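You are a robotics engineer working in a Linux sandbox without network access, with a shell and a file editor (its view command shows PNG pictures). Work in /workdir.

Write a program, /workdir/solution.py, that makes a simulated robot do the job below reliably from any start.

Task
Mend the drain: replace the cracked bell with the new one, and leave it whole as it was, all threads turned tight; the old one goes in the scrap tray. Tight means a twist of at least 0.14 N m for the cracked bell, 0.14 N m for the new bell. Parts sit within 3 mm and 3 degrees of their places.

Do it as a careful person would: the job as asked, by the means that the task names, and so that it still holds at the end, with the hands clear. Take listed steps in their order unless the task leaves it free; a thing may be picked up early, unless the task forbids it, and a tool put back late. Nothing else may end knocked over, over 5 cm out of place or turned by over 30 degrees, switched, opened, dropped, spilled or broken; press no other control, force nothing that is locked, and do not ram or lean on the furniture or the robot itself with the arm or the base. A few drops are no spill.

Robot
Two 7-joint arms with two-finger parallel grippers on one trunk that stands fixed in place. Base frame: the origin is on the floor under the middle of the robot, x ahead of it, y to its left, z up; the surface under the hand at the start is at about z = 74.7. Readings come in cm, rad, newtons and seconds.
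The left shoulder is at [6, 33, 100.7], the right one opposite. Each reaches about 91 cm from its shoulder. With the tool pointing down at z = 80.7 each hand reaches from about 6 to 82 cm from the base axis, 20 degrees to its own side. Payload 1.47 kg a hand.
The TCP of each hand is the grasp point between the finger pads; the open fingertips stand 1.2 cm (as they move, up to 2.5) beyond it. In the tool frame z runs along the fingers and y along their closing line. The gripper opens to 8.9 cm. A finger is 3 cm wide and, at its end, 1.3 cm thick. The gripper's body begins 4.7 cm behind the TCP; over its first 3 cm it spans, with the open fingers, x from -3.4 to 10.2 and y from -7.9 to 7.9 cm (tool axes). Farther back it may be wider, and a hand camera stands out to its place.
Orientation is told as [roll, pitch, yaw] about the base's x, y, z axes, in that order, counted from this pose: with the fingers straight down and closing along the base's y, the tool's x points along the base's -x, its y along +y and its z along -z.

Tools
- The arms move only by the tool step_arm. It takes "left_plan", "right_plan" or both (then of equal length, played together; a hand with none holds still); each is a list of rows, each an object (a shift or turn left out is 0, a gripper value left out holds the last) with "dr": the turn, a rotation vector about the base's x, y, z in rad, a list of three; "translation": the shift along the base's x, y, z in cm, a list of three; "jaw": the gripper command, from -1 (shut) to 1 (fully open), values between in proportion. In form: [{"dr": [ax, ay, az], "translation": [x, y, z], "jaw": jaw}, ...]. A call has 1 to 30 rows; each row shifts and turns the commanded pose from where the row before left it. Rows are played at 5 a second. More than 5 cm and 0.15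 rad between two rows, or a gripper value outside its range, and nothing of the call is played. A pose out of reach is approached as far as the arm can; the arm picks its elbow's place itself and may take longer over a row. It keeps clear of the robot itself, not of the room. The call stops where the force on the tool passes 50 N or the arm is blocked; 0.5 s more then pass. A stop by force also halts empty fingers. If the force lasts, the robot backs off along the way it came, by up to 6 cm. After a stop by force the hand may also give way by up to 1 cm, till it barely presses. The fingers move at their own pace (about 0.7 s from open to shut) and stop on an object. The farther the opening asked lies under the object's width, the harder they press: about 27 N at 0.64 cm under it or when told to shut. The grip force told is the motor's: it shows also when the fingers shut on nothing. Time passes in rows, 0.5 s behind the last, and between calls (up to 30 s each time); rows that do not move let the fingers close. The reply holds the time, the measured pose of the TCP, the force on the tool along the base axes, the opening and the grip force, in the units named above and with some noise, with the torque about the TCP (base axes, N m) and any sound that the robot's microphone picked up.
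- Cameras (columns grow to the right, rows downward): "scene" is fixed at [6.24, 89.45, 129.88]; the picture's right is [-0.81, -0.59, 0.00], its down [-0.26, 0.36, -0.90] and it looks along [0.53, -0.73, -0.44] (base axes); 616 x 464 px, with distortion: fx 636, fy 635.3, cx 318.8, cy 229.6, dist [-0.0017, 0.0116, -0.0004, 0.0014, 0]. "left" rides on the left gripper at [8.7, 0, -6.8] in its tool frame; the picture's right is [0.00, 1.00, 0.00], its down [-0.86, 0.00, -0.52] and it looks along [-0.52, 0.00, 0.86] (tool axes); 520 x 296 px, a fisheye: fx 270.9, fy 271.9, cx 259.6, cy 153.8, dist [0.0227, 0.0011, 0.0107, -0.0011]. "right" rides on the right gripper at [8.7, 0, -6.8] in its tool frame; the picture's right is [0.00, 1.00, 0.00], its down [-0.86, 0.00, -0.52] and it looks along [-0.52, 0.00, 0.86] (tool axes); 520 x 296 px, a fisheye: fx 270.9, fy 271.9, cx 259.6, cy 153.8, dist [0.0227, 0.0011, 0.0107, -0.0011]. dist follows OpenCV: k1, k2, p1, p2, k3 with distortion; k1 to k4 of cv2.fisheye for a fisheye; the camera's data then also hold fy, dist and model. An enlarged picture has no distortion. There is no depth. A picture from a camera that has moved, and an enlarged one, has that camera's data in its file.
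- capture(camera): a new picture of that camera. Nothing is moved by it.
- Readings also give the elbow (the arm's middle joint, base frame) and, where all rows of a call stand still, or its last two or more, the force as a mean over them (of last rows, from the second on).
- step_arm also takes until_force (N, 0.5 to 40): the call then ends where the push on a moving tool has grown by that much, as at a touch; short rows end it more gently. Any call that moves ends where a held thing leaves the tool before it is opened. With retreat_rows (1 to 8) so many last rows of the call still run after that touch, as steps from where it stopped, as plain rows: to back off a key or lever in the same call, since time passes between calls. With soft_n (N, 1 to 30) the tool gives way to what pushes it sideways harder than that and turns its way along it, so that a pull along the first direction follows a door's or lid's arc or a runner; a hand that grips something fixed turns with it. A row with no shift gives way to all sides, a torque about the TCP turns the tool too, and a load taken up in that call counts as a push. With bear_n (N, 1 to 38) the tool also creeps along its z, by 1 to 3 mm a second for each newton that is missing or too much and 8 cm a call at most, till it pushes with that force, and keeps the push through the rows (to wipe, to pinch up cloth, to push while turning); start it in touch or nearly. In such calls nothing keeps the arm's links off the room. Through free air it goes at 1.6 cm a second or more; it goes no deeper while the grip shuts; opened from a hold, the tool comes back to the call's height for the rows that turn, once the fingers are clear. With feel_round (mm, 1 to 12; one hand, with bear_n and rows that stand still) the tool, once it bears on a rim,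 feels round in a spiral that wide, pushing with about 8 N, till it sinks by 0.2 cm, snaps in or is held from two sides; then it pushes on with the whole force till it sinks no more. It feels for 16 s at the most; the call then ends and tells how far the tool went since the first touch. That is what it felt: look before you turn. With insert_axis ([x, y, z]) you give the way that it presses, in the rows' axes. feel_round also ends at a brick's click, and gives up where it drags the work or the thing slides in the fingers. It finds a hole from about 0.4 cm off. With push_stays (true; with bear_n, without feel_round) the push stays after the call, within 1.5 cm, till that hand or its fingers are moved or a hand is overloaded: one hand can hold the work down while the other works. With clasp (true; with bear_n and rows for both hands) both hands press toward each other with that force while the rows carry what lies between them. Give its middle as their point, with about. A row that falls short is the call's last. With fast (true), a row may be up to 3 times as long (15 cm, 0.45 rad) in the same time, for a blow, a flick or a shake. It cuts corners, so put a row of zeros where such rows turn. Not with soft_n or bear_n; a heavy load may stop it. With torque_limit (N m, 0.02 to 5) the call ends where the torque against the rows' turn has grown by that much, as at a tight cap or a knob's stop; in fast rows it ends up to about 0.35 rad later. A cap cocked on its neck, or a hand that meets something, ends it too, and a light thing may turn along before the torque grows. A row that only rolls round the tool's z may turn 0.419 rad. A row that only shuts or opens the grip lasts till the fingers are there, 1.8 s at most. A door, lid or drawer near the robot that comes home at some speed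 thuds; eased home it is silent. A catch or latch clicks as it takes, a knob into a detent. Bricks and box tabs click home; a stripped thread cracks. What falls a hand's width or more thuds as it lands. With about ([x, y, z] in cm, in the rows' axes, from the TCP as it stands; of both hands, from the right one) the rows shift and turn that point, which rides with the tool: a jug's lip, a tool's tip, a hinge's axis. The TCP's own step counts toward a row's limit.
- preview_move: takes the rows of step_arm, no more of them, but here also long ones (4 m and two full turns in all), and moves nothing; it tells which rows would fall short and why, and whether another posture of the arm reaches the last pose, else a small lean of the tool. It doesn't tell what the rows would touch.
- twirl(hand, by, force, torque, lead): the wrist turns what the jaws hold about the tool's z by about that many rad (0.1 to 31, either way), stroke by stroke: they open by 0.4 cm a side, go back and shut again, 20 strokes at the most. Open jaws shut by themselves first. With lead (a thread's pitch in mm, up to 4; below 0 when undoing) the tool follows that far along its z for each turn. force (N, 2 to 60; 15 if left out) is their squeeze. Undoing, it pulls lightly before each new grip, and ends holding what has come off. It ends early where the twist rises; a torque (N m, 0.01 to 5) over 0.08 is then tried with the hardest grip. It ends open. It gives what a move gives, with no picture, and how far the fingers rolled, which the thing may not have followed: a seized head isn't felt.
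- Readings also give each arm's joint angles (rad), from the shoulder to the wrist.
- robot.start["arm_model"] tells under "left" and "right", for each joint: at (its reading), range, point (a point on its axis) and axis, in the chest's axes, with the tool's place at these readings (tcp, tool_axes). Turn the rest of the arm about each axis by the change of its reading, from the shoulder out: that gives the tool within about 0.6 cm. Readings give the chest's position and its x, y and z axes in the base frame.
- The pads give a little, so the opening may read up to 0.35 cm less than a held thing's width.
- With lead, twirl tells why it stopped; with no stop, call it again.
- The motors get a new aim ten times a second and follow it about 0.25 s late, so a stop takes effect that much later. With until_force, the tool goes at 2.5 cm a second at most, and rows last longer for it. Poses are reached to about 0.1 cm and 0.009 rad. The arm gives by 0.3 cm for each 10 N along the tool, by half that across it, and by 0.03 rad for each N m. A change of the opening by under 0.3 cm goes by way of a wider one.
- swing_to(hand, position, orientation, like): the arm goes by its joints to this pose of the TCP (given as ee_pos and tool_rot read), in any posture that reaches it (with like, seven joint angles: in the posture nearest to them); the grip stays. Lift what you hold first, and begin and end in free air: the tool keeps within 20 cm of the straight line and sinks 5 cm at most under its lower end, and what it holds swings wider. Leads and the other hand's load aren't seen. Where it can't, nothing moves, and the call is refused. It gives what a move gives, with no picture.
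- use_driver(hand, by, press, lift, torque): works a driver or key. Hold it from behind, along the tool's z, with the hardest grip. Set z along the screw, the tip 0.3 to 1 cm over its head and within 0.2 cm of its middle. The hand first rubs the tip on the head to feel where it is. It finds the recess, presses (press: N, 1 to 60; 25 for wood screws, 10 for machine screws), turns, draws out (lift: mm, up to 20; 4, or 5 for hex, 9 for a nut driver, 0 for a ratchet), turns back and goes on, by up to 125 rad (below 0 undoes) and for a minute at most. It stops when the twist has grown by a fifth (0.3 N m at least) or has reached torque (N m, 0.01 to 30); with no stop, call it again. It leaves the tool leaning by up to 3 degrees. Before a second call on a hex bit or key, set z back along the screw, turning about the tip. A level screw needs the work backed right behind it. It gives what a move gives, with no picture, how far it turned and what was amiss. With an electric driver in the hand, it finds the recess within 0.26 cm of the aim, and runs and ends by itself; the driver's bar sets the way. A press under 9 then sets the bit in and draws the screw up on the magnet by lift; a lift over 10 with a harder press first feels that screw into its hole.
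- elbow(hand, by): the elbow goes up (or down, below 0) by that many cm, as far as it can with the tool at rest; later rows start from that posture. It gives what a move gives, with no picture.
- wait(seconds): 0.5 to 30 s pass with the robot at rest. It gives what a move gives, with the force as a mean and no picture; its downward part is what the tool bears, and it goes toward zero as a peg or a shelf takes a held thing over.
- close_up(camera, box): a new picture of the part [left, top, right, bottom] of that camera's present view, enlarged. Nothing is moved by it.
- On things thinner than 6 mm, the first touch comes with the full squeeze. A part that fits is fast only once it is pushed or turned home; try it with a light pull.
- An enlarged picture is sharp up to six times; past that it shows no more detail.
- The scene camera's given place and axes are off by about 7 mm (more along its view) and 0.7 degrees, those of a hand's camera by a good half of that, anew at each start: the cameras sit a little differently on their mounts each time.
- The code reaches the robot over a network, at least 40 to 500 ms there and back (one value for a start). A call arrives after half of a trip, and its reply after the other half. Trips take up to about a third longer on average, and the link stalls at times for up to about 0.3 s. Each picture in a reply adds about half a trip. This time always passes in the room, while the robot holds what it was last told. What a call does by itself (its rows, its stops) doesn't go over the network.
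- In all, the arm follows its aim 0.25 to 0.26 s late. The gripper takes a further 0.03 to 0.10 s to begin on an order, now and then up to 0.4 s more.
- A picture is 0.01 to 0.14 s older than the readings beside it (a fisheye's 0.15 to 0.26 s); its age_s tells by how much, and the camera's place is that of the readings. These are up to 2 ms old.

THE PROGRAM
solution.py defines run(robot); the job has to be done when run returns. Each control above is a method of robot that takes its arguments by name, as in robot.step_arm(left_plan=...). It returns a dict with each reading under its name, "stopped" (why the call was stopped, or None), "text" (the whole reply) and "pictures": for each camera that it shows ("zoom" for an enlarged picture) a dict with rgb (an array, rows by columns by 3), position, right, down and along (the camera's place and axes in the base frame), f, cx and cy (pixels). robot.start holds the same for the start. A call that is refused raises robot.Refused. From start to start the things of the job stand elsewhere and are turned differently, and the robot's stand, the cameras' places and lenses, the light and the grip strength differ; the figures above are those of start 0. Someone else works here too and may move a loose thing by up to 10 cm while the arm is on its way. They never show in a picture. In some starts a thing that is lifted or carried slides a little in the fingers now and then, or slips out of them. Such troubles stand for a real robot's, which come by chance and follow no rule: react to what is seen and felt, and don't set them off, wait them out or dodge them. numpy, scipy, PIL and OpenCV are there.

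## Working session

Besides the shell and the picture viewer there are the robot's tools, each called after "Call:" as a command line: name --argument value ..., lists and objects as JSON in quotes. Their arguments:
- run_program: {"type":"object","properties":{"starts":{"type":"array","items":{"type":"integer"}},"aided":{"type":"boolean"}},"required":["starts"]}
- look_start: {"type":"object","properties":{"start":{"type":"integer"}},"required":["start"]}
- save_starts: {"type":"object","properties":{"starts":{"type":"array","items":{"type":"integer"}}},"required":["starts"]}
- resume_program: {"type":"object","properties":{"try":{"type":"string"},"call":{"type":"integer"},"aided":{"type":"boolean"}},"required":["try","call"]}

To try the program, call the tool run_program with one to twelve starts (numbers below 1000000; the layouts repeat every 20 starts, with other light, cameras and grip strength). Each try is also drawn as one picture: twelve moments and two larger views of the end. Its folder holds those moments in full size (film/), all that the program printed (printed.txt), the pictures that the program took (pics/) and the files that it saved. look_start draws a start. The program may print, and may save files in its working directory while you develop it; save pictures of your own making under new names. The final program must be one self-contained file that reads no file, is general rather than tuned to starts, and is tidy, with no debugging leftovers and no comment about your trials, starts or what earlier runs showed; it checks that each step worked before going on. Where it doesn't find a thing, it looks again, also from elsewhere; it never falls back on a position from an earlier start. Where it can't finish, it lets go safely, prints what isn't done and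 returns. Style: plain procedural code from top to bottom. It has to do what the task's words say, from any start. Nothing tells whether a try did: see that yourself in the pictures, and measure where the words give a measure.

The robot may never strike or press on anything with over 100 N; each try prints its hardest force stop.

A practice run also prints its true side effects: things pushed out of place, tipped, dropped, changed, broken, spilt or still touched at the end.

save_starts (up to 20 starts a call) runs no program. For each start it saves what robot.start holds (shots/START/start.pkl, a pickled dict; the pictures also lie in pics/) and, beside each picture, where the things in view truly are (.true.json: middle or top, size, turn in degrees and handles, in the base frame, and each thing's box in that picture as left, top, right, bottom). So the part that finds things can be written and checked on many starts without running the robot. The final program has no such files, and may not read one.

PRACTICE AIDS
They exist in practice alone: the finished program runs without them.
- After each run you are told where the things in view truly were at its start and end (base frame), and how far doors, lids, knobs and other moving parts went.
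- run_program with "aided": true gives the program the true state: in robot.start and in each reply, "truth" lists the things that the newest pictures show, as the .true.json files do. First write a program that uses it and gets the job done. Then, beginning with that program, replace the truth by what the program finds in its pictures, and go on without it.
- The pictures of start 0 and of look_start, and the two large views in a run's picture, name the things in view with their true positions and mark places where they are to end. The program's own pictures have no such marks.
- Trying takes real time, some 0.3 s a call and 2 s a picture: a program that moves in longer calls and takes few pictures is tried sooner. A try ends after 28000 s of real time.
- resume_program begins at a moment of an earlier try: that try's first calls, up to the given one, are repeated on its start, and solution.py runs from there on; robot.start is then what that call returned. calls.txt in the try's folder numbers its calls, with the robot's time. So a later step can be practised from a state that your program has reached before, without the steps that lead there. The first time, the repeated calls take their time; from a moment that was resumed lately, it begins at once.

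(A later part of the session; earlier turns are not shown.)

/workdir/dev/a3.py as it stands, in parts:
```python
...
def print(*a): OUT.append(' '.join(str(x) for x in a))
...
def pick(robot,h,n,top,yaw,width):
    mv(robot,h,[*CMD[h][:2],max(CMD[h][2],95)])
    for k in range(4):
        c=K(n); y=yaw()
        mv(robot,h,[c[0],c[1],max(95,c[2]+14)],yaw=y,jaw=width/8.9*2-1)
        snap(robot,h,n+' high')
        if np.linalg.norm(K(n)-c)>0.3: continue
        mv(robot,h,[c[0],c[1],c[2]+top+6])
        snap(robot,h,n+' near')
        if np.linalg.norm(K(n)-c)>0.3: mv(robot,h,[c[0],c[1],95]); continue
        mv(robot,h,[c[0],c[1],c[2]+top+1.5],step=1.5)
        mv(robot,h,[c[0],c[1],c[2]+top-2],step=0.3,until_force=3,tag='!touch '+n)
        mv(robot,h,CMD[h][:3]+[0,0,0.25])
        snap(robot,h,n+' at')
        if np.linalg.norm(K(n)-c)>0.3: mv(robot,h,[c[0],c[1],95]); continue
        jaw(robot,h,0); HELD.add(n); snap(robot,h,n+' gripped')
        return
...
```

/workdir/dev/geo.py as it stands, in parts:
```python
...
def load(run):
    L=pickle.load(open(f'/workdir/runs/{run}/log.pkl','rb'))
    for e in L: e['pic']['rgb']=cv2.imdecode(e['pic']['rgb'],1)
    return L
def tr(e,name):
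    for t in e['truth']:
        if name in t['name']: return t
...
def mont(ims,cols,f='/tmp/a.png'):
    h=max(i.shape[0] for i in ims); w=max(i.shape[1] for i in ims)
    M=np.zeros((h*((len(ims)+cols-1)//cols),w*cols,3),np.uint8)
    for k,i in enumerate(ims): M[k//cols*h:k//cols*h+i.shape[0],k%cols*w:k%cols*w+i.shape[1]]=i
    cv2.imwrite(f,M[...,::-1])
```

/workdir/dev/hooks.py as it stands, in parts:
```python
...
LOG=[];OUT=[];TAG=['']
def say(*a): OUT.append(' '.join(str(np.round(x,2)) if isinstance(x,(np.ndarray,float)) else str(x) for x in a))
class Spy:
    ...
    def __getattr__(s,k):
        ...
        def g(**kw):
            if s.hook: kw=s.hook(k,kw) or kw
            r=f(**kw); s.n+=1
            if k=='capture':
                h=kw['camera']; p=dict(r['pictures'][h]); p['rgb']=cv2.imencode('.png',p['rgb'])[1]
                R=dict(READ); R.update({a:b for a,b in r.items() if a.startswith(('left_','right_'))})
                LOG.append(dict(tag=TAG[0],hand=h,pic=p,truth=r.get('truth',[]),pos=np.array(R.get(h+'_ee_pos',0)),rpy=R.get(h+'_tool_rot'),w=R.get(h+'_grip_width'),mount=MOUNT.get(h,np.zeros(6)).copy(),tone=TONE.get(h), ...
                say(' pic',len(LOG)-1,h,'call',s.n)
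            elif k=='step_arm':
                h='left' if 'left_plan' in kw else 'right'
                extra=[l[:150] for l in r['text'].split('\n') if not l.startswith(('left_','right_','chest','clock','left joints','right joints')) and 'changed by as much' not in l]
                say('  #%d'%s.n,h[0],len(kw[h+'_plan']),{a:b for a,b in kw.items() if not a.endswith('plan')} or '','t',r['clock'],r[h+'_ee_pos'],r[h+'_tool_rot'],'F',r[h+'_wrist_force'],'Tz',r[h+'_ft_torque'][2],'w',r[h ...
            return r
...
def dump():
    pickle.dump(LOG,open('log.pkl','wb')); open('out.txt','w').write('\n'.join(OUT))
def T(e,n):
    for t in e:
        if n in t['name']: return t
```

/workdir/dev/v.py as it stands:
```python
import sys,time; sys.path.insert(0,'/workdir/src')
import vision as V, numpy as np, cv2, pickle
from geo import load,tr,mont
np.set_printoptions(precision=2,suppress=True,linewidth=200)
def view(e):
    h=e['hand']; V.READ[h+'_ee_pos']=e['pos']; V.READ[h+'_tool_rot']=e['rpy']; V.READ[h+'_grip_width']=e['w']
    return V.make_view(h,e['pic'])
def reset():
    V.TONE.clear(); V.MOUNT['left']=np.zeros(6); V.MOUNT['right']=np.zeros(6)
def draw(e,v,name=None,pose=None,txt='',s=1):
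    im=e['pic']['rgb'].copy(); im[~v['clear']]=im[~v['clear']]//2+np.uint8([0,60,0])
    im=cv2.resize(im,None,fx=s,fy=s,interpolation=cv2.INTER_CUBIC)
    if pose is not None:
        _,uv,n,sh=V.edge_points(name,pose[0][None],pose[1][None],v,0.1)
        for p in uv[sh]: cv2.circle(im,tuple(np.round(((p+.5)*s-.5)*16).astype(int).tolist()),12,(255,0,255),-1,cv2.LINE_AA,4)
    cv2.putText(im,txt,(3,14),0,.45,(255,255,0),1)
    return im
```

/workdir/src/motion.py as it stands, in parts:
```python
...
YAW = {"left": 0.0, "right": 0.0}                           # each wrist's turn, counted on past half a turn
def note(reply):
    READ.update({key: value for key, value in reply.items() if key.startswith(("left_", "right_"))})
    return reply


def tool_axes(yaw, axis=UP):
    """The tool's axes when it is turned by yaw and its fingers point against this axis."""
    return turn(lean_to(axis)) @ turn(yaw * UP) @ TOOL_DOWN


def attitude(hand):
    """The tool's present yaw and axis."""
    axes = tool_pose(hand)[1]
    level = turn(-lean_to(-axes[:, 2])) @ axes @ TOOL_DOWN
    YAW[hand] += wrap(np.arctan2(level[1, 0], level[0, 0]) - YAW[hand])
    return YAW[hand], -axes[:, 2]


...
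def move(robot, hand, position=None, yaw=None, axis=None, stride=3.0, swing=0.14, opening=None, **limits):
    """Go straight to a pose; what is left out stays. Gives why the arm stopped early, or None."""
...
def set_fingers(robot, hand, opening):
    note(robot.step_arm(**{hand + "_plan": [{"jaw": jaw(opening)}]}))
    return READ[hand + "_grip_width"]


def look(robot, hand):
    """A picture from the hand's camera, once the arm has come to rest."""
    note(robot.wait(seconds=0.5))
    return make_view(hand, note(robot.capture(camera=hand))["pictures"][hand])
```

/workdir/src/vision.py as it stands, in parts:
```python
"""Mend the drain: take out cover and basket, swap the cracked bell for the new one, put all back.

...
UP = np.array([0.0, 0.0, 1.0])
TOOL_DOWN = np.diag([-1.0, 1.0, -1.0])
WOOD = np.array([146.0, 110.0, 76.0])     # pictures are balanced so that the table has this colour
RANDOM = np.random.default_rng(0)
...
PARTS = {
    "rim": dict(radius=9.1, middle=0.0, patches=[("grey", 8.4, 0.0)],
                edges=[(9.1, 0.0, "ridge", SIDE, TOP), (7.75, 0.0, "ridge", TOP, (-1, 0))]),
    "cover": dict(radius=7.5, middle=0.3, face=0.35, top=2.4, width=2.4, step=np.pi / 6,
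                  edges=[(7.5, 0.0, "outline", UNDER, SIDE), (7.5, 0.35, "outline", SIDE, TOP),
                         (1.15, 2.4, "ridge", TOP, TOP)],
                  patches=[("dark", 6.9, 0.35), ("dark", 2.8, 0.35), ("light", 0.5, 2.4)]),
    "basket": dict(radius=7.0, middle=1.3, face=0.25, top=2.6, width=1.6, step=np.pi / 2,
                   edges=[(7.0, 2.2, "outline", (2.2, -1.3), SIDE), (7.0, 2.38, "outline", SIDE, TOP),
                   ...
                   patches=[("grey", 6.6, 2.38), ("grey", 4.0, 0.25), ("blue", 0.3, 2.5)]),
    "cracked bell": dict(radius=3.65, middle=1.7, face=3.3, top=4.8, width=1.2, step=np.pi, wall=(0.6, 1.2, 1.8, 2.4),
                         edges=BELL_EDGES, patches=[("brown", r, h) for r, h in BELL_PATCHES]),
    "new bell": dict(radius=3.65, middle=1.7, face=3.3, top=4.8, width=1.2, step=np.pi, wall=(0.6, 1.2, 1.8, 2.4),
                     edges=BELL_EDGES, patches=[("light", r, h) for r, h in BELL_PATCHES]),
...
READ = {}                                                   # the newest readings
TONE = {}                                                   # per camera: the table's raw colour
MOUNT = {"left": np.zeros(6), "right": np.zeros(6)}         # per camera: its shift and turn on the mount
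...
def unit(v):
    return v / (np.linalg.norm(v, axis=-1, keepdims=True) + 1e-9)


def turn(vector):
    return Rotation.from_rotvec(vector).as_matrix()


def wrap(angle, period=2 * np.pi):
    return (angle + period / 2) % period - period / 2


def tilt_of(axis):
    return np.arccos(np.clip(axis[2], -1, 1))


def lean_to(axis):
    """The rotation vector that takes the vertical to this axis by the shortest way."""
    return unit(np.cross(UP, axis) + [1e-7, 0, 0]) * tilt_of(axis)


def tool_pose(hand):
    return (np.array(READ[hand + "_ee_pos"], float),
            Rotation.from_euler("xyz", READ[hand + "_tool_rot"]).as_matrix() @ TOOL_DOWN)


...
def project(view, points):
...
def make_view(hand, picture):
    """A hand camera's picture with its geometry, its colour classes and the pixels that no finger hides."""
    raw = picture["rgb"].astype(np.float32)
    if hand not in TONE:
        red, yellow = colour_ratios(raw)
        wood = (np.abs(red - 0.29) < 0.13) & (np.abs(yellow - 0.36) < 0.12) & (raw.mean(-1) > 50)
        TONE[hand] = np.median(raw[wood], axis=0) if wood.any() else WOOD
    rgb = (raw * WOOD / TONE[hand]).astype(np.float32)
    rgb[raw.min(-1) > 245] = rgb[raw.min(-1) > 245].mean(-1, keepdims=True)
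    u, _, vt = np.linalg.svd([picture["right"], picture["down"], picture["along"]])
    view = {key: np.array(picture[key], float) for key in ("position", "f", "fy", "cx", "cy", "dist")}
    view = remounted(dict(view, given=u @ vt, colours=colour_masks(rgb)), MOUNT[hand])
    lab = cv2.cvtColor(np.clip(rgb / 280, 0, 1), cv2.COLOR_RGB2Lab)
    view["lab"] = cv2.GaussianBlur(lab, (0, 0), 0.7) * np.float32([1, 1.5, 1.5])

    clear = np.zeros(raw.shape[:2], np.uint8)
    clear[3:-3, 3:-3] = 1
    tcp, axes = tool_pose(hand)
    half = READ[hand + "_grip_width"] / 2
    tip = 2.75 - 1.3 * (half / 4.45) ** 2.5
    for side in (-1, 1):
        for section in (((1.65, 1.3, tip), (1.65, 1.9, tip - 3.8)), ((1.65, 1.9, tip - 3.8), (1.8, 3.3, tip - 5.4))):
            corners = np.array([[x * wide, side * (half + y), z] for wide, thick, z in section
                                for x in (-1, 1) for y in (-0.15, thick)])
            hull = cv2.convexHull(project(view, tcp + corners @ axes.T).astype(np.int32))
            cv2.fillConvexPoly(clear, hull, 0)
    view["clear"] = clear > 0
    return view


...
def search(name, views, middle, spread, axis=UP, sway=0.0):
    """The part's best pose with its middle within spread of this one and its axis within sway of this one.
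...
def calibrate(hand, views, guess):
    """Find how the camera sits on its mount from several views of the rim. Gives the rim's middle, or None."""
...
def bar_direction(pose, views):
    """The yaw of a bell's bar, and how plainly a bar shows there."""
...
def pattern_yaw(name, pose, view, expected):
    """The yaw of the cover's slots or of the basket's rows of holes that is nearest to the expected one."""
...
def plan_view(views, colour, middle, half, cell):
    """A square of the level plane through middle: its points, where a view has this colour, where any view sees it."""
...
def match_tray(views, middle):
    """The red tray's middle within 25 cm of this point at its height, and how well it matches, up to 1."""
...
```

```bash
cd /workdir/src; python3 - <<'E'
s=open('vision.py').read()
s=s.replace('middle=1.3, face=0.25','middle=1.3, face=0.37').replace('face=3.3,','face=3.25,')
open('vision.py','w').write(s)
E
cat > job.py <<'E'


# ---------------------------------------------------------------- getting about

SIDE_OF = {"left": 1, "right": -1}
WRIST = {"left": (-0.9, 4.3), "right": (-4.8, 0.3)}         # yaws that each wrist reaches with ease
FINGERTIP = 2.42                                            # from the TCP, with the fingers nearly shut
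STAND_HEIGHT = 12.85                                        # from the table to the top of the drain's rim
STAND_REACH = 14.0                                          # from the drain's axis, with its brackets
SEAT_DEPTH = {"cover": 0.85, "basket": 3.65, "cracked bell": 8.55, "new bell": 8.55}
THREAD_TURN, THREAD_RISE = np.pi / 2, 0.3
TWIST = 0.25                                                # N m, well over the 0.14 that counts as tight
GOOD = 0.5                                                  # the least score of a part that is believed
TRIES = 6

DRAIN = {}                                                  # per hand: the rim's middle as its camera sees it
LAST = {}                                                   # per thing: where it was last seen or let go
TURNED = {}                                                 # per part: its yaw when last seen
HOME = {}                                                   # per part: its yaw and touch height in the whole drain


def flat_distance(a, b):
    return np.hypot(a[0] - b[0], a[1] - b[1])


def at_height(place, z):
    return np.array([place[0], place[1], z])


def seat(hand, name):
    return DRAIN[hand] - SEAT_DEPTH[name] * UP


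def table_height(hand):
    return DRAIN[hand][2] - STAND_HEIGHT


def make_room(robot, hand, place):
    """Send the other hand out to its own side if it is near the place where this one is going."""
    other = "right" if hand == "left" else "left"
    here = tool_pose(other)[0]
    if (here[1] - place[1]) * SIDE_OF[other] < 28:
        high = max(here[2], DRAIN[hand][2] + 17)
        move(robot, other, at_height(here, high))
        move(robot, other, [DRAIN[hand][0] - 8, place[1] + 33 * SIDE_OF[other], high], 0.0, UP)


def travel(robot, hand, position, yaw, axis=UP, opening=None):
    """Take the empty hand to a pose, over everything on the table. Tells whether it arrived."""
    make_room(robot, hand, position)
    here, high = tool_pose(hand)[0], DRAIN[hand][2] + 9
    if flat_distance(here, position) > 3 or abs(yaw - attitude(hand)[0]) > 0.4 or axis @ attitude(hand)[1] < 0.97:
        if here[2] < high - 0.5 and move(robot, hand, at_height(here, high)):
            return False
        if position[2] < high and move(robot, hand, at_height(position, high), yaw, axis, opening=opening):
            return False
    if move(robot, hand, position, yaw, axis, opening=opening):
        return False
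    tcp, axes = tool_pose(hand)
    return np.linalg.norm(tcp - position) < 1 and np.abs(axes - tool_axes(yaw, axis)).max() < 0.06


def look_at(robot, hand, place, back=5.0, aside=0.0, height=13.0, yaw=0.0):
    """A picture of a place from this height over the rim, with the hand drawn back towards its camera."""
    shift = turn(yaw * UP) @ [-back, aside * SIDE_OF[hand], 0]
    travel(robot, hand, at_height(place + shift, DRAIN[hand][2] + height), yaw)
    return look(robot, hand)


def back_off(robot, hand, opening=None):
    """Open the fingers, if asked to, and draw the hand straight back."""
    if opening is not None:
        set_fingers(robot, hand, opening)
    move(robot, hand, tool_pose(hand)[0] + 7 * attitude(hand)[1], stride=2.0)


# ---------------------------------------------------------------- looking for things

def find_drain(robot):
    """The rough place of the rim's middle, from the dark cover in it, or None."""
    tcp = tool_pose("left")[0]
    view = make_view("left", robot.start["pictures"]["left"])
    for shift in ((-8, -6, 0), (6, 0, 0), (0, 15, 0), None):
        (foot, _), score = search("cover", [view], view["eye"] + [16, 0, -29], [24, 40, 8])
        if score > GOOD:
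            (rim, _), score = search("rim", [view], foot + 0.5 * UP, [1.5, 1.5, 1.8])
            if score > GOOD:
                return rim
        if shift is not None:
            move(robot, "left", tcp + shift)
            view = look(robot, "left")
    return None


def survey_drain(robot, hand, guess):
    """Look at the rim from five poses to learn its place and the camera's. Tells whether that worked."""
    side = SIDE_OF[hand]
    DRAIN[hand] = guess
    for lower in (0, 2):
        views = []
        for shift, yaw, axis in (((3, 9, 15), 0, UP), ((0, 7, 14), np.pi / 2, (0, 0.4, 1)), ((-4, 0, 16), 0, (-0.4, 0, 1)),
                                 ((0, 0, 17), 0, UP), ((0, 0, 10), 0, UP)):
            travel(robot, hand, guess + np.multiply(shift, [1, side, 1]) - lower * UP, yaw * side,
                   unit(np.multiply(axis, [1.0, side, 1])), opening=4.2)
            views.append(look(robot, hand))
        rim = calibrate(hand, views, guess)
        if rim is not None:
            DRAIN[hand] = rim
            return True
    return False


def snap_to_seat(hand, name, pose):
    """A part that lies about in its seat hides its edges there, so the seat tells its pose better."""
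    home = seat(hand, name)
    if name != "basket" and flat_distance(pose[0], home) < 0.7 and abs(pose[0][2] - home[2]) < 1.6 and tilt_of(pose[1]) < 0.12:
        return home, UP
    return pose


def find(robot, hand, name, fallen=False):
    """The part's pose and the pictures that show it, or None. One that has fallen may lie in any pose."""
    near, lift = LAST[name], PARTS[name]["middle"]
    table, rim = table_height(hand), DRAIN[hand][2]
    views = [look_at(robot, hand, near)]
    if not fallen:
        if flat_distance(near, DRAIN[hand]) < 2:
            pose, score = search(name, views, seat(hand, name) + lift * UP, [1.0, 1.0, 1.0])
        else:
            pose, score = search(name, views, at_height(near, table + lift), [18, 18, 0.5])
        if score > GOOD:
            return snap_to_seat(hand, name, pose), views
    for back, aside, yaw in ((11, 9, 0), (2, -8, 0), (4, 0, np.pi), (8, 22, 0)):
        views = views[-2:] + [look_at(robot, hand, near, back, aside, 18, yaw * SIDE_OF[hand])]
        pose, score = search(name, views, at_height(near, table + lift), [30, 36, 0.5])
        if score < 0.75:
            other, other_score = search(name, views, at_height(near, (table + rim + 5) / 2), [24, 30, (rim + 5 - table) / 2],
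                                        sway=np.pi)
            if other_score > score + 0.03:
                pose, score = other, other_score
        if score > GOOD:
            return snap_to_seat(hand, name, pose), views
    return None


def find_tray(robot, hand):
    """The middle of the tray's floor, or None."""
    for aside in (0, 14, -14, -40):
        view = look_at(robot, hand, LAST["tray"], 8, aside, 17)
        middle, score = match_tray([view], at_height(tool_pose(hand)[0] + [8, 0, 0], table_height(hand) + 2))
        if score > 0.45:
            return at_height(middle, table_height(hand) + 0.4)
    return None


def free_spots(robot, hand, radii):
    """Bare table on this hand's side for one or two round parts, as clear of everything as there is."""
    drain, table = DRAIN[hand], table_height(hand)
    middle = at_height(drain + [-4, 24 * SIDE_OF[hand], 0], table)
    views = [look_at(robot, hand, middle, back, 0, 20) for back in (13, 2)]
    points, wood, _ = plan_view(views, "wood", middle, 26, 0.5)
    wood = cv2.medianBlur(wood.astype(np.uint8), 3)
    wood[np.linalg.norm((points - drain)[..., :2], axis=-1) < STAND_REACH] = 0
    room = cv2.distanceTransform(np.pad(wood, 1), cv2.DIST_L2, 5)[1:-1:2, 1:-1:2].ravel() * 0.5
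    points = points[::2, ::2].reshape(-1, 3)
    roomy = (room > min(radii) - 2) & ((points - drain)[:, 1] * SIDE_OF[hand] > 8)
    if not roomy.any():
        return None
    points, room = points[roomy], room[roomy]
    cost = 0.04 * np.linalg.norm(points - drain, axis=-1)
    if len(radii) == 1:
        return [points[np.argmax(np.minimum(room - radii[0], 4) - cost)]]
    between = np.linalg.norm(points[:, None] - points, axis=-1) - sum(radii)
    margin = np.minimum(np.minimum(between, 3), np.minimum((room - radii[0])[:, None], room - radii[1]))
    worth = margin - 0.5 * (cost[:, None] + cost) + 0.02 * (points[:, None, 0] - points[:, 0])
    return [points[index] for index in np.unravel_index(worth.argmax(), worth.shape)]


# ---------------------------------------------------------------- handling parts

def crowding(hand, tcp, axes):
    """How deep the gripper's body and the wrist would reach into the table or the stand, with a margin."""
    body = np.array([[x, y, z] for z, xs, wide in ((-4.7, (-3.5, 3.5), 6.5), (-6.5, (7, 10.5), 3.5), (-14, (-5.5, 5.5), 4),
                                                   (-22, (-6, 6), 4)) for x in xs for y in (-wide, 0, wide)])
    points = tcp + body @ axes.T - DRAIN[hand]
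    in_stand = np.minimum(13 - np.abs(points[:, :2]).max(1), 1.5 - points[:, 2])
    return np.maximum(np.maximum(in_stand, 2 - STAND_HEIGHT - points[:, 2]), 0).sum()


def choose_yaw(hand, tcp, axis, yaw, step, liked):
    """Of this yaw and those whole steps from it, the one that leaves the hand most room."""
    yaws = [y for y in yaw + step * np.arange(-30, 30) if WRIST[hand][0] <= y <= WRIST[hand][1]]
    return min(yaws, key=lambda y: crowding(hand, tcp, tool_axes(y, axis)) + 0.3 * abs(y - liked)
               - 8 * tool_axes(y, axis)[2, 0])


def feel_down(robot, hand, place, beyond=1.0):
    """Go along the fingers to this place and a little beyond, till they touch. Gives the TCP there, or None."""
    if move(robot, hand, place - beyond * attitude(hand)[1], stride=0.3, until_force=3):
        return tool_pose(hand)[0]
    return None


def grasp(robot, hand, name, pose, views):
    """Take the part by its handle, checking on the way that it is still there. Gives the hold, or None."""
    part = PARTS[name]
    opening = part["width"] + 2.2
    for gap in (6.0, 1.3):
        foot, axis = pose
        contact = foot + (part["face"] + FINGERTIP) * axis
        if "bell" in name:
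            TURNED[name] = bar_direction(pose, views)[0]
            yaw = choose_yaw(hand, contact, axis, TURNED[name], np.pi, YAW[hand] if gap < 6 else SIDE_OF[hand] * np.pi / 2)
        else:
            yaw = choose_yaw(hand, contact, axis, 0.0, np.pi / 6, 0.0)
        if not travel(robot, hand, contact + gap * axis, yaw, axis, opening):
            return None
        views = [look(robot, hand)]
        pose, score = search(name, views, foot + part["middle"] * axis, [1.0] * 3, axis, 0.0 if axis[2] == 1 else 0.15)
        pose = snap_to_seat(hand, name, pose)
        if score < GOOD - 0.1 or np.linalg.norm(pose[0] - foot) > (1.2 if gap == 6 else 0.5):
            back_off(robot, hand)
            return None
        if "bell" not in name:
            TURNED[name] = pattern_yaw(name, pose, views[0], TURNED.get(name, 0.0))

    foot, axis = pose
    contact = foot + (part["face"] + FINGERTIP) * axis
    move(robot, hand, contact + 1.0 * axis, axis=axis, stride=1.0)
    upright = tilt_of(axis) < 0.1
    touch = feel_down(robot, hand, contact, 1.0 if upright else -0.3)
    if touch is None and upright or touch is not None and (touch - contact) @ axis > 0.8:
        back_off(robot, hand)
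        return None
    if touch is not None:
        move(robot, hand, touch + 0.25 * axis)
        foot = foot + (touch - contact) @ axis * axis
        HOME.setdefault(name, {"yaw": TURNED[name], "touch": touch[2]})
    if abs(set_fingers(robot, hand, 0) - part["width"]) > 0.4:
        back_off(robot, hand, opening)
        return None
    tcp, axes = tool_pose(hand)
    return {"name": name, "width": READ[hand + "_grip_width"], "foot": (foot - tcp) @ axes * [1, 0, 1], "axis": axis @ axes,
            "yaw": TURNED[name] - attitude(hand)[0]}


def held_pose(hand, hold):
    tcp, axes = tool_pose(hand)
    return tcp + axes @ hold["foot"], axes @ hold["axis"]


def still_held(hand, hold):
    """Whether the fingers are as far apart as when they took the part. Also keeps track of where it is."""
    held = abs(READ[hand + "_grip_width"] - hold["width"]) < 0.35
    if held:
        LAST[hold["name"]] = held_pose(hand, hold)[0]
        TURNED[hold["name"]] = attitude(hand)[0] + hold["yaw"]
    else:
        LAST[hold["name"]] = tool_pose(hand)[0]
    return held


def measure_hold(robot, hand, hold):
    """See how the part sits in the fingers now. Tells whether it is still held."""
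    name, view = hold["name"], look(robot, hand)
    if not still_held(hand, hold):
        return False
    foot, axis = held_pose(hand, hold)
    pose, score = search(name, [view], foot + PARTS[name]["middle"] * axis, [0.9, 0.9, 0.9], axis, 0.15)
    if score > GOOD - 0.1:
        tcp, axes = tool_pose(hand)
        hold.update(foot=(pose[0] - tcp) @ axes, axis=pose[1] @ axes)
        if "bell" not in name:
            hold["yaw"] = pattern_yaw(name, pose, view, TURNED[name]) - attitude(hand)[0]
    return True


def bring(robot, hand, hold, foot, yaw, **options):
    """Move the held part, level, till its foot is at this place. Tells whether it got there, still held."""
    axis = turn(-lean_to(tool_axes(yaw) @ hold["axis"])) @ UP
    stopped = move(robot, hand, foot - tool_axes(yaw, axis) @ hold["foot"], yaw, axis, **options)
    return still_held(hand, hold) and not stopped


def carry(robot, hand, hold, place, yaw):
    """Lift the part clear of the stand and take it over this place. Tells whether it is there, still held."""
    foot, axis = held_pose(hand, hold)
    high = DRAIN[hand][2] + 2.0
    rise = max(high + PARTS[hold["name"]]["radius"] * np.sin(tilt_of(axis)) - foot[2], 2.0)
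    make_room(robot, hand, place)
    stopped = move(robot, hand, tool_pose(hand)[0] + rise * UP, stride=2.0)
    if not still_held(hand, hold) or stopped or not measure_hold(robot, hand, hold):
        return False
    if tilt_of(axis) > 0.1 and not bring(robot, hand, hold, held_pose(hand, hold)[0], YAW[hand]):
        return False
    return bring(robot, hand, hold, at_height(place, high), yaw, stride=2.5)


def lower(robot, hand, hold, place, yaw):
    """Lower the held part onto this place till it rests. Gives how much too high it rests, or None."""
    for gap in (4.0, 1.2):
        if held_pose(hand, hold)[0][2] > place[2] + gap + 0.5:
            options = {"stride": 2.0} if gap > 2 else {"stride": 0.5, "until_force": 4}
            if not bring(robot, hand, hold, place + gap * UP, yaw, **options):
                break
        if not measure_hold(robot, hand, hold):
            return None
    else:
        for _ in range(3):
            if not bring(robot, hand, hold, place + 0.7 * UP, yaw, stride=0.3, until_force=4):
                break
            if flat_distance(held_pose(hand, hold)[0], place) < 0.08:
                break
        feel_down(robot, hand, tool_pose(hand)[0], 2.0)
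    return held_pose(hand, hold)[0][2] - place[2] if still_held(hand, hold) else None


def let_go(robot, hand, hold):
    """Leave the hand empty and clear: a part that is still held is first lowered till it rests."""
    if READ[hand + "_grip_width"] > 0.15:
        feel_down(robot, hand, tool_pose(hand)[0], 20.0)
    back_off(robot, hand, hold["width"] + 2.2)


# ---------------------------------------------------------------- the steps

def set_aside(robot, hand, name, spot):
    """Take the cover or the basket out and lay it on the table."""
    fallen = False
    for _ in range(TRIES):
        found = find(robot, hand, name, fallen)
        if found is None:
            continue
        LAST[name] = foot = found[0][0]
        if (flat_distance(foot, DRAIN[hand]) > 10 + PARTS[name]["radius"] and foot[2] < table_height(hand) + 2
                and tilt_of(found[0][1]) < 0.25):
            return True
        hold = grasp(robot, hand, name, *found)
        if hold is not None:
            fallen = not carry(robot, hand, hold, spot, 0.0) or lower(robot, hand, hold, spot, 0.0) is None
            let_go(robot, hand, hold) if fallen else back_off(robot, hand, hold["width"] + 2.2)
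    return False


def scrap_old_bell(robot, hand):
    """Unscrew the cracked bell and lay it in the tray."""
    name, fallen = "cracked bell", False
    for _ in range(TRIES):
        found = find(robot, hand, name, fallen)
        if found is None:
            continue
        LAST[name] = foot = found[0][0]
        if flat_distance(foot, DRAIN[hand]) > 10:
            middle, score = match_tray(found[1], at_height(foot, table_height(hand) + 2))
            if score > 0.25 and flat_distance(foot, middle) < 3.5 and foot[2] < table_height(hand) + 4:
                return True
        hold = grasp(robot, hand, name, *found)
        if hold is None:
            continue
        if np.linalg.norm(foot - seat(hand, name)) < 1:
            move(robot, hand, tool_pose(hand)[0] + THREAD_RISE * UP, YAW[hand] + THREAD_TURN + 0.12, swing=0.1, torque_limit=0.8)
            if move(robot, hand, tool_pose(hand)[0] + 1.5 * UP, stride=0.4, until_force=6):
                back_off(robot, hand, hold["width"] + 2.2)
                continue
        fallen = not carry(robot, hand, hold, LAST["tray"] - [7, 0, 0], 0.0)
        if not fallen:
            middle, score = match_tray([look(robot, hand)], at_height(LAST["tray"], table_height(hand) + 2))
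            if score > 0.25:
                LAST["tray"] = at_height(middle, LAST["tray"][2])
            fallen = (not bring(robot, hand, hold, at_height(LAST["tray"], DRAIN[hand][2] + 2), 0.0)
                      or lower(robot, hand, hold, LAST["tray"], 0.0) is None)
        let_go(robot, hand, hold) if fallen else back_off(robot, hand, hold["width"] + 2.2)
    return False


def twist(robot, hand):
    """The wrist's torque about the vertical, as a mean of a few readings."""
    return np.mean([note(robot.wait(seconds=0.5))[hand + "_ft_torque"][2] for _ in range(2)])


def fit_new_bell(robot, hand):
    """Set the new bell on the thread and turn it tight."""
    name, fallen = "new bell", False
    home = seat(hand, name)
    start = wrap(HOME["cracked bell"]["yaw"] + THREAD_TURN + 1.2, np.pi) - 1.2
    for _ in range(TRIES):
        found = find(robot, hand, name, fallen)
        if found is None:
            continue
        LAST[name] = found[0][0]
        hold = grasp(robot, hand, name, *found)
        if hold is None:
            continue
        fallen = not carry(robot, hand, hold, home, start)
        excess = None if fallen else lower(robot, hand, hold, home + THREAD_RISE * UP, start)
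        if excess is None:
            fallen = True
            let_go(robot, hand, hold)
            continue
        idle = twist(robot, hand)
        about = (held_pose(hand, hold)[0] - tool_pose(hand)[0]).tolist()
        move(robot, hand, yaw=start - 2.0, swing=0.07, bear_n=4, torque_limit=TWIST, about=about)
        reached = twist(robot, hand) - idle
        back_off(robot, hand, hold["width"] + 2.2)
        return True
    return False


def put_back(robot, hand, name):
    """Lay the basket or the cover in its seat, turned as it was."""
    fallen = False
    home = at_height(DRAIN[hand], HOME[name]["touch"] - FINGERTIP - PARTS[name]["face"])
    for _ in range(TRIES):
        found = find(robot, hand, name, fallen)
        if found is None:
            continue
        LAST[name] = found[0][0]
        hold = grasp(robot, hand, name, *found)
        if hold is None:
            continue
        fallen = not carry(robot, hand, hold, home, HOME[name]["yaw"] - hold["yaw"])
        if fallen or lower(robot, hand, hold, home, HOME[name]["yaw"] - hold["yaw"]) is None:
            fallen = True
            let_go(robot, hand, hold)
            continue
        set_fingers(robot, hand, hold["width"] + 2.2)
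        touch = feel_down(robot, hand, tool_pose(hand)[0], 1.5)
        back_off(robot, hand)
        view = look(robot, hand)
        pose, score = search(name, [view], home + PARTS[name]["middle"] * UP, [0.6, 0.6, 0.6])
        pose = snap_to_seat(hand, name, pose)
        TURNED[name] = pattern_yaw(name, pose, view, TURNED[name])
        if (touch is not None and abs(touch[2] - HOME[name]["touch"]) < 0.15 and score > GOOD - 0.1
                and flat_distance(pose[0], home) < 0.18 and abs(TURNED[name] - HOME[name]["yaw"]) < np.radians(2)):
            return True
    return False


def mend(robot):
    """Do the steps in their order. Gives what could not be done, or None."""
    guess = find_drain(robot)
    if guess is None or not survey_drain(robot, "left", guess):
        return "the drain was not found; nothing is done"
    for name in ("cover", "basket", "cracked bell"):
        LAST[name] = seat("left", name)
    spots = free_spots(robot, "left", [PARTS["cover"]["radius"], PARTS["basket"]["radius"]])
    if spots is None:
        return "there is no room for the parts; nothing is done"
    if not set_aside(robot, "left", "cover", spots[0]):
        return "the cover is not laid aside, and the bell is not replaced"
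    if not set_aside(robot, "left", "basket", spots[1]):
        return "the basket is not laid aside, the bell is not replaced, and the drain is open"

    LAST["tray"] = LAST["new bell"] = DRAIN["left"] + [-6, -23, 0]
    DRAIN["right"] = DRAIN["left"]
    LAST["tray"] = find_tray(robot, "right")
    if LAST["tray"] is None or not survey_drain(robot, "right", DRAIN["left"]):
        return "the tray was not found"
    if not scrap_old_bell(robot, "right"):
        return "the cracked bell is not in the tray"
    if not fit_new_bell(robot, "right"):
        return "the new bell is not in"
    if not put_back(robot, "left", "basket"):
        return "the basket is not back"
    if not put_back(robot, "left", "cover"):
        return "the cover is not back"
    return None


def run(robot):
    note(robot.start)
    undone = mend(robot)
    for hand in DRAIN:
        here = tool_pose(hand)[0]
        move(robot, hand, at_height(here, max(here[2], DRAIN[hand][2] + 17)))
    print("Not done: " + undone if undone else "The drain is mended.")
E
cd ../dev; cat > trace.py <<'E'
TRUTH={}
def _wrap(name,fmt):
    f=globals()[name]
    def g(*a,**k):
        old=TAG[0]; TAG[0]=name+' '+' '.join(x for x in a if isinstance(x,str) and x not in('left','right'))
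        if fmt=='io': say('>',TAG[0])
        r=f(*a,**k)
        if fmt=='io': say('<',name,r if not isinstance(r,(tuple,dict)) else 'ok')
        else: fmt(r,*a,**k)
        TAG[0]=old; return r
    globals()[name]=g
def _truth(name):
    t=T(LOG[-1]['truth'],name) if LOG and name!='rim' else None
    return t
def _search(r,name,views,middle,spread,axis=UP,sway=0.):
    (foot,ax),s=r; t=_truth(name); e=''
    if t: e='err %s ttilt %s tyaw %s'%(np.round(foot+ax*t['size'][2]/2-t['centre'],2),t['tilt'],t['yaw'])
    say(' search',name,len(views),'v spread',np.round(spread,1).tolist(),'sway %.2f'%sway,'->',foot,'tilt %.1f'%np.degrees(tilt_of(ax)),'score %.2f'%s,e)
_wrap('search',_search)
_wrap('calibrate',lambda r,h,*a:say(' calib',h,r,MOUNT[h][:3],np.degrees(MOUNT[h][3:])))
_wrap('pattern_yaw',lambda r,*a:say(' yaw %.1f'%np.degrees(r)))
_wrap('bar_direction',lambda r,*a:say(' bar %.1f %.0f'%(np.degrees(r[0]),r[1])))
_wrap('match_tray',lambda r,*a:say(' tray',r[0],r[1]))
_wrap('twist',lambda r,*a:say(' twist %.3f'%r,YAW))
_wrap('measure_hold',lambda r,rb,h,hold:say(' hold',r,hold['foot'],hold['axis'],'%.1f'%np.degrees(hold['yaw'])))
for _n in 'find grasp carry lower let_go set_aside scrap_old_bell fit_new_bell put_back free_spots find_tray'.split(): _wrap(_n,'io')
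_run=run
def run(robot):
    robot=Spy(robot)
    if 'sabotage' in globals(): sabotage(robot)
    try: _run(robot)
    except Exception: builtins.print(traceback.format_exc()[-1500:])
    dump()
E
cat > build.sh <<'E'
#!/bin/bash
cd /workdir
if [ "$1" = final ]; then cat src/vision.py src/motion.py src/job.py > solution.py
else cat src/vision.py src/motion.py src/job.py dev/hooks.py dev/trace.py $@ > solution.py; fi
python3 -m py_compile solution.py && rm -rf __pycache__
E
chmod +x build.sh; ./build.sh
```

```text
(no output)
```

Call:
run_program --starts '[7]' --aided true

```text
start 7: the program ran to its end; ended at 211 s after 161 calls; force stops 0; side effects: none; picture: runs/012_start7/film.png
truly, at the start (base frame, cm): strainer basket middle [40.0, 10.0, 85.2], turned -90.0 degrees; slotted drain cover middle [40.0, 10.0, 87.9], turned -90.0 degrees; new bell middle [36.6, -10.3, 77.1], turned 121.0 degrees; trap scrap top [54.4, -11.9, 75.1], turned -72.0 degrees; scrap tray middle [54.4, -11.9, 76.2], turned -72.0 degrees; round bean tin middle [35.0, 46.0, 75.8], turned -90.0 degrees; leaflet middle [70.7, 23.2, 88.0], turned -106.0 degrees; brass finial middle [36.0, -38.5, 75.7], turned 90.0 degrees; brass finial middle [42.5, -38.5, 75.7], turned 90.0 degrees; brass finial middle [29.5, -38.5, 75.7], turned 90.0 degrees; brass finial middle [49.0, -38.5, 75.7], turned 90.0 degrees
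truly, at the end (base frame, cm): strainer basket middle [31.1, 33.1, 76.0], turned -90.0 degrees; slotted drain cover middle [49.1, 34.0, 75.9], turned -90.0 degrees; new bell middle [36.6, -10.3, 77.1], turned 121.0 degrees; cracked bell middle [40.0, 10.0, 81.4], turned -90.0 degrees; trap scrap top [54.4, -11.9, 75.1], turned -72.0 degrees; round bean tin middle [35.0, 46.0, 75.8], turned -90.0 degrees; green gift box right inner wall middle [37.0, 57.9, 74.8], turned to 0.0 degrees (shut 90.0, open 0.0); green gift box right wall top middle [37.0, 61.3, 74.8], turned to 0.0 degrees (shut 90.0, open 0.0); green gift box right outer wall middle [37.0, 64.7, 74.8], turned to -0.0 degrees (shut 90.0, open 0.0); green gift box right front ear middle [28.3, 65.7, 74.8], turned to -0.0 degrees (shut 90.0, open 0.0); scrap tray middle [54.4, -11.9, 76.2], turned -72.0 degrees; leaflet middle [70.7, 23.2, 88.0], turned -106.0 degrees; green gift box right back ear middle [45.6, 65.7, 74.8], turned to 0.0 degrees (shut 90.0, open 0.0); green gift box right lid wing middle [54.6, 66.4, 74.8], turned to 0.0 degrees (shut 90.0, open 0.0)
truly, parts that move: green gift box right inner wall turns from 90 (shut) to 0 (open) degrees: 0 at the start, 0 to 0 on the way, 0 at the end; green gift box right wall top turns from 90 (shut) to 0 (open) degrees: 0 at the start, 0 to 0 on the way, 0 at the end; green gift box right outer wall turns from 90 (shut) to 0 (open) degrees: -0 at the start, -0 to -0 on the way, -0 at the end; green gift box right back ear turns from 90 (shut) to 0 (open) degrees: 0 at the start, 0 to 0 on the way, 0 at the end; green gift box right lid wing turns from 90 (shut) to 0 (open) degrees: 0 at the start, 0 to 0 on the way, 0 at the end; green gift box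 right front ear turns from 90 (shut) to 0 (open) degrees: -0 at the start, -0 to -0 on the way, -0 at the end
Not done: the cracked bell is not in the tray
```

```bash
cd /workdir; grep -v '^  #' runs/012_start7/out.txt | grep -v '^ pic' | cut -c1-190 | head -90
```

```text
 search cover 1 v spread [24, 40, 8] sway 0.00 -> [39.88  9.77 86.33] tilt 0.0 score 0.77 
 search rim 1 v spread [1.5, 1.5, 1.8] sway 0.00 -> [39.87  9.75 87.21] tilt 0.0 score 0.87 
 search rim 1 v spread [1.8, 1.8, 1.3] sway 0.00 -> [39.91  9.82 87.25] tilt 0.0 score 0.87 
 search rim 1 v spread [1.8, 1.8, 1.3] sway 0.00 -> [40.14  9.88 87.16] tilt 0.0 score 0.88 
 search rim 1 v spread [1.8, 1.8, 1.3] sway 0.00 -> [40.1   9.81 87.15] tilt 0.0 score 0.89 
 search rim 1 v spread [1.8, 1.8, 1.3] sway 0.00 -> [39.98  9.79 87.07] tilt 0.0 score 0.87 
 search rim 1 v spread [1.8, 1.8, 1.3] sway 0.00 -> [40.03  9.85 87.11] tilt 0.0 score 0.88 
 calib left [39.95  9.99 87.49] [-0.07 -0.05 -0.36] [ 0.49 -0.56 -0.07]
> free_spots 
< free_spots [array([48.95142312, 33.99283875, 74.63892385]), array([30.95142312, 32.99283875, 74.63892385])]
> set_aside cover
> find cover
 search cover 1 v spread [1.0, 1.0, 1.0] sway 0.00 -> [39.95  9.99 86.64] tilt 0.0 score 0.71 err [-0.05 -0.01 -0.06] ttilt 0 tyaw -90.0
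< find ok
> grasp cover
 search cover 1 v spread [1.0, 1.0, 1.0] sway 0.00 -> [39.88 10.01 86.72] tilt 0.0 score 0.68 err [-0.12  0.01  0.02] ttilt 0 tyaw -90.0
 yaw 0.1
 search cover 1 v spread [1.0, 1.0, 1.0] sway 0.00 -> [39.88  9.98 86.69] tilt 0.0 score 0.68 err [-0.12 -0.02 -0.01] ttilt 0 tyaw -90.0
 yaw 0.1
< grasp ok
> carry 
 search cover 1 v spread [0.9, 0.9, 0.9] sway 0.15 -> [40.07 10.03 89.44] tilt 0.5 score 0.70 err [-0.04 -0.07 -0.06] ttilt 0 tyaw -90.0
 yaw 0.2
 hold True [-0.26 -0.03  2.99] [ 0.01 -0.   -1.  ] 0.1
< carry True
> lower 
 search cover 1 v spread [0.9, 0.9, 0.9] sway 0.15 -> [48.84 33.94 78.52] tilt 0.3 score 0.76 err [-0.05 -0.06 -0.08] ttilt 1 tyaw -90.0
 yaw -0.3
 hold True [-0.26  0.01  3.02] [ 0.   -0.01 -1.  ] 0.0
 search cover 1 v spread [0.9, 0.9, 0.9] sway 0.15 -> [48.85 34.01 75.93] tilt 0.1 score 0.76 err [-0.05  0.01 -0.07] ttilt 0 tyaw -90.0
 yaw 0.1
 hold True [-0.24 -0.02  2.99] [ 0. -0. -1.] -0.1
< lower 0.02
> find cover
 search cover 1 v spread [18.0, 18.0, 0.5] sway 0.00 -> [49.09 33.98 74.54] tilt 0.0 score 0.88 err [-0.01 -0.02 -0.16] ttilt 0 tyaw -90.0
< find ok
< set_aside True
> set_aside basket
> find basket
 search basket 1 v spread [1.0, 1.0, 1.0] sway 0.00 -> [39.98  9.96 83.75] tilt 0.0 score 0.87 err [-0.02 -0.04 -0.15] ttilt 0 tyaw -90.0
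< find ok
> grasp basket
 search basket 1 v spread [1.0, 1.0, 1.0] sway 0.15 -> [39.97 10.01 83.78] tilt 0.1 score 0.87 err [-0.03  0.01 -0.12] ttilt 0 tyaw -90.0
 yaw 0.0
 search basket 1 v spread [1.0, 1.0, 1.0] sway 0.15 -> [39.93 10.01 83.85] tilt 0.1 score 0.82 err [-0.07  0.01 -0.05] ttilt 0 tyaw -90.0
 yaw 0.0
< grasp ok
> carry 
 search basket 1 v spread [0.9, 0.9, 0.9] sway 0.15 -> [39.91 10.1  89.37] tilt 0.1 score 0.82 err [-0.09  0.   -0.13] ttilt 0 tyaw -90.0
 yaw 0.0
 hold True [ 0.2  -0.03  3.14] [-0.01  0.   -1.  ] -0.2
< carry True
> lower 
 search basket 1 v spread [0.9, 0.9, 0.9] sway 0.15 -> [31.03 33.2  78.62] tilt 0.3 score 0.80 err [-0.06 -0.   -0.08] ttilt 0 tyaw -90.0
 yaw -0.5
 hold True [ 0.23 -0.01  3.13] [-0.01  0.   -1.  ] -0.2
 search basket 1 v spread [0.9, 0.9, 0.9] sway 0.15 -> [30.9  32.93 75.93] tilt 0.3 score 0.78 err [-0.09 -0.07 -0.07] ttilt 0 tyaw -90.0
 yaw -0.4
 hold True [ 0.21 -0.03  3.11] [-0.01  0.   -1.  ] -0.2
< lower -0.03
> find basket
 search basket 1 v spread [18.0, 18.0, 0.5] sway 0.00 -> [31.09 33.05 74.51] tilt 0.0 score 0.90 err [-0.01 -0.05 -0.19] ttilt 0 tyaw -90.0
< find ok
< set_aside True
> find_tray 
 tray [ 54.   -11.76  76.64] 0.9081506
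< find_tray [ 54.   -11.76  75.04]
 search rim 1 v spread [1.8, 1.8, 1.3] sway 0.00 -> [39.56 10.01 87.75] tilt 0.0 score 0.82 
 search rim 1 v spread [1.8, 1.8, 1.3] sway 0.00 -> [39.94 10.4  87.91] tilt 0.0 score 0.81 
 search rim 1 v spread [1.8, 1.8, 1.3] sway 0.00 -> [39.49 10.04 87.58] tilt 0.0 score 0.86 
 search rim 1 v spread [1.8, 1.8, 1.3] sway 0.00 -> [39.56  9.99 87.77] tilt 0.0 score 0.88 
 search rim 1 v spread [1.8, 1.8, 1.3] sway 0.00 -> [39.57 10.03 87.76] tilt 0.0 score 0.87 
 calib right [40.01 10.08 87.51] [-0.03  0.19  0.45] [ 0.14 -0.21  0.01]
> scrap_old_bell 
> find cracked bell
 search cracked bell 1 v spread [1.0, 1.0, 1.0] sway 0.00 -> [40.3  10.06 78.38] tilt 0.0 score 0.68 err [ 0.3   0.06 -0.62] ttilt 0 tyaw -90.0
< find ok
> grasp cracked bell
 bar 90.0 85
 search cracked bell 1 v spread [1.0, 1.0, 1.0] sway 0.00 -> [40.03  9.12 77.71] tilt 0.0 score 0.60 err [ 0.03 -0.88 -1.29] ttilt 0 tyaw -90.0
< grasp None
> find cracked bell
 search cracked bell 1 v spread [1.0, 1.0, 1.0] sway 0.00 -> [40.35 10.04 78.26] tilt 0.0 score 0.68 err [ 0.35  0.04 -0.74] ttilt 0 tyaw -90.0
< find ok
> grasp cracked bell
 bar 91.5 85
 search cracked bell 1 v spread [1.0, 1.0, 1.0] sway 0.00 -> [40.08  9.13 77.8 ] tilt 0.0 score 0.54 err [ 0.08 -0.87 -1.2 ] ttilt 0 tyaw -90.0
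< grasp None
> find cracked bell
 search cracked bell 1 v spread [1.0, 1.0, 1.0] sway 0.00 -> [40.34 10.03 78.28] tilt 0.0 score 0.70 err [ 0.34  0.03 -0.72] ttilt 0 tyaw -90.0
```

```bash
cd /workdir/dev; cat >> v.py <<'E'
def lview(e):
    h=e['hand']; V.MOUNT[h]=e['mount']
    if e['tone'] is not None: V.TONE[h]=e['tone']
    return view(e)
def tpose(e,n):
    t=tr(e,n); return np.array(t['centre'])-[0,0,t['size'][2]/2],V.UP
E
cat > t10.py <<'E'
from v import *
L=load('012_start7'); ims=[]
es=[e for e in L if 'cracked' in e['tag']][:2]
M=load('009_start7'); cal=pickle.load(open('cal.pkl','rb'))
for e in es:
    v=lview(e); p=tpose(e,'cracked'); p=(p[0]+[0,.08,-.04],V.UP); c=V.project(v,p[0]+[0,0,2]).astype(int)*4
    for q in (None,p): ims.append(draw(e,v,'cracked bell',q,s=4)[max(c[1]-260,0):c[1]+260,c[0]-260:c[0]+260])
for i in (57,63):
    e=M[i]; e['mount']=es[0]['mount']; e['tone']=es[0]['tone']; v=lview(e); p=tpose(e,'new bell'); c=V.project(v,p[0]+[0,0,2]).astype(int)*3
    ims.append(draw(e,v,'new bell',(p[0]+[0,.08,-.04],V.UP),s=3)[max(c[1]-260,0):c[1]+260,c[0]-260:c[0]+260])
mont(ims,3)
E
python3 t10.py
```

```text
(no output)
```

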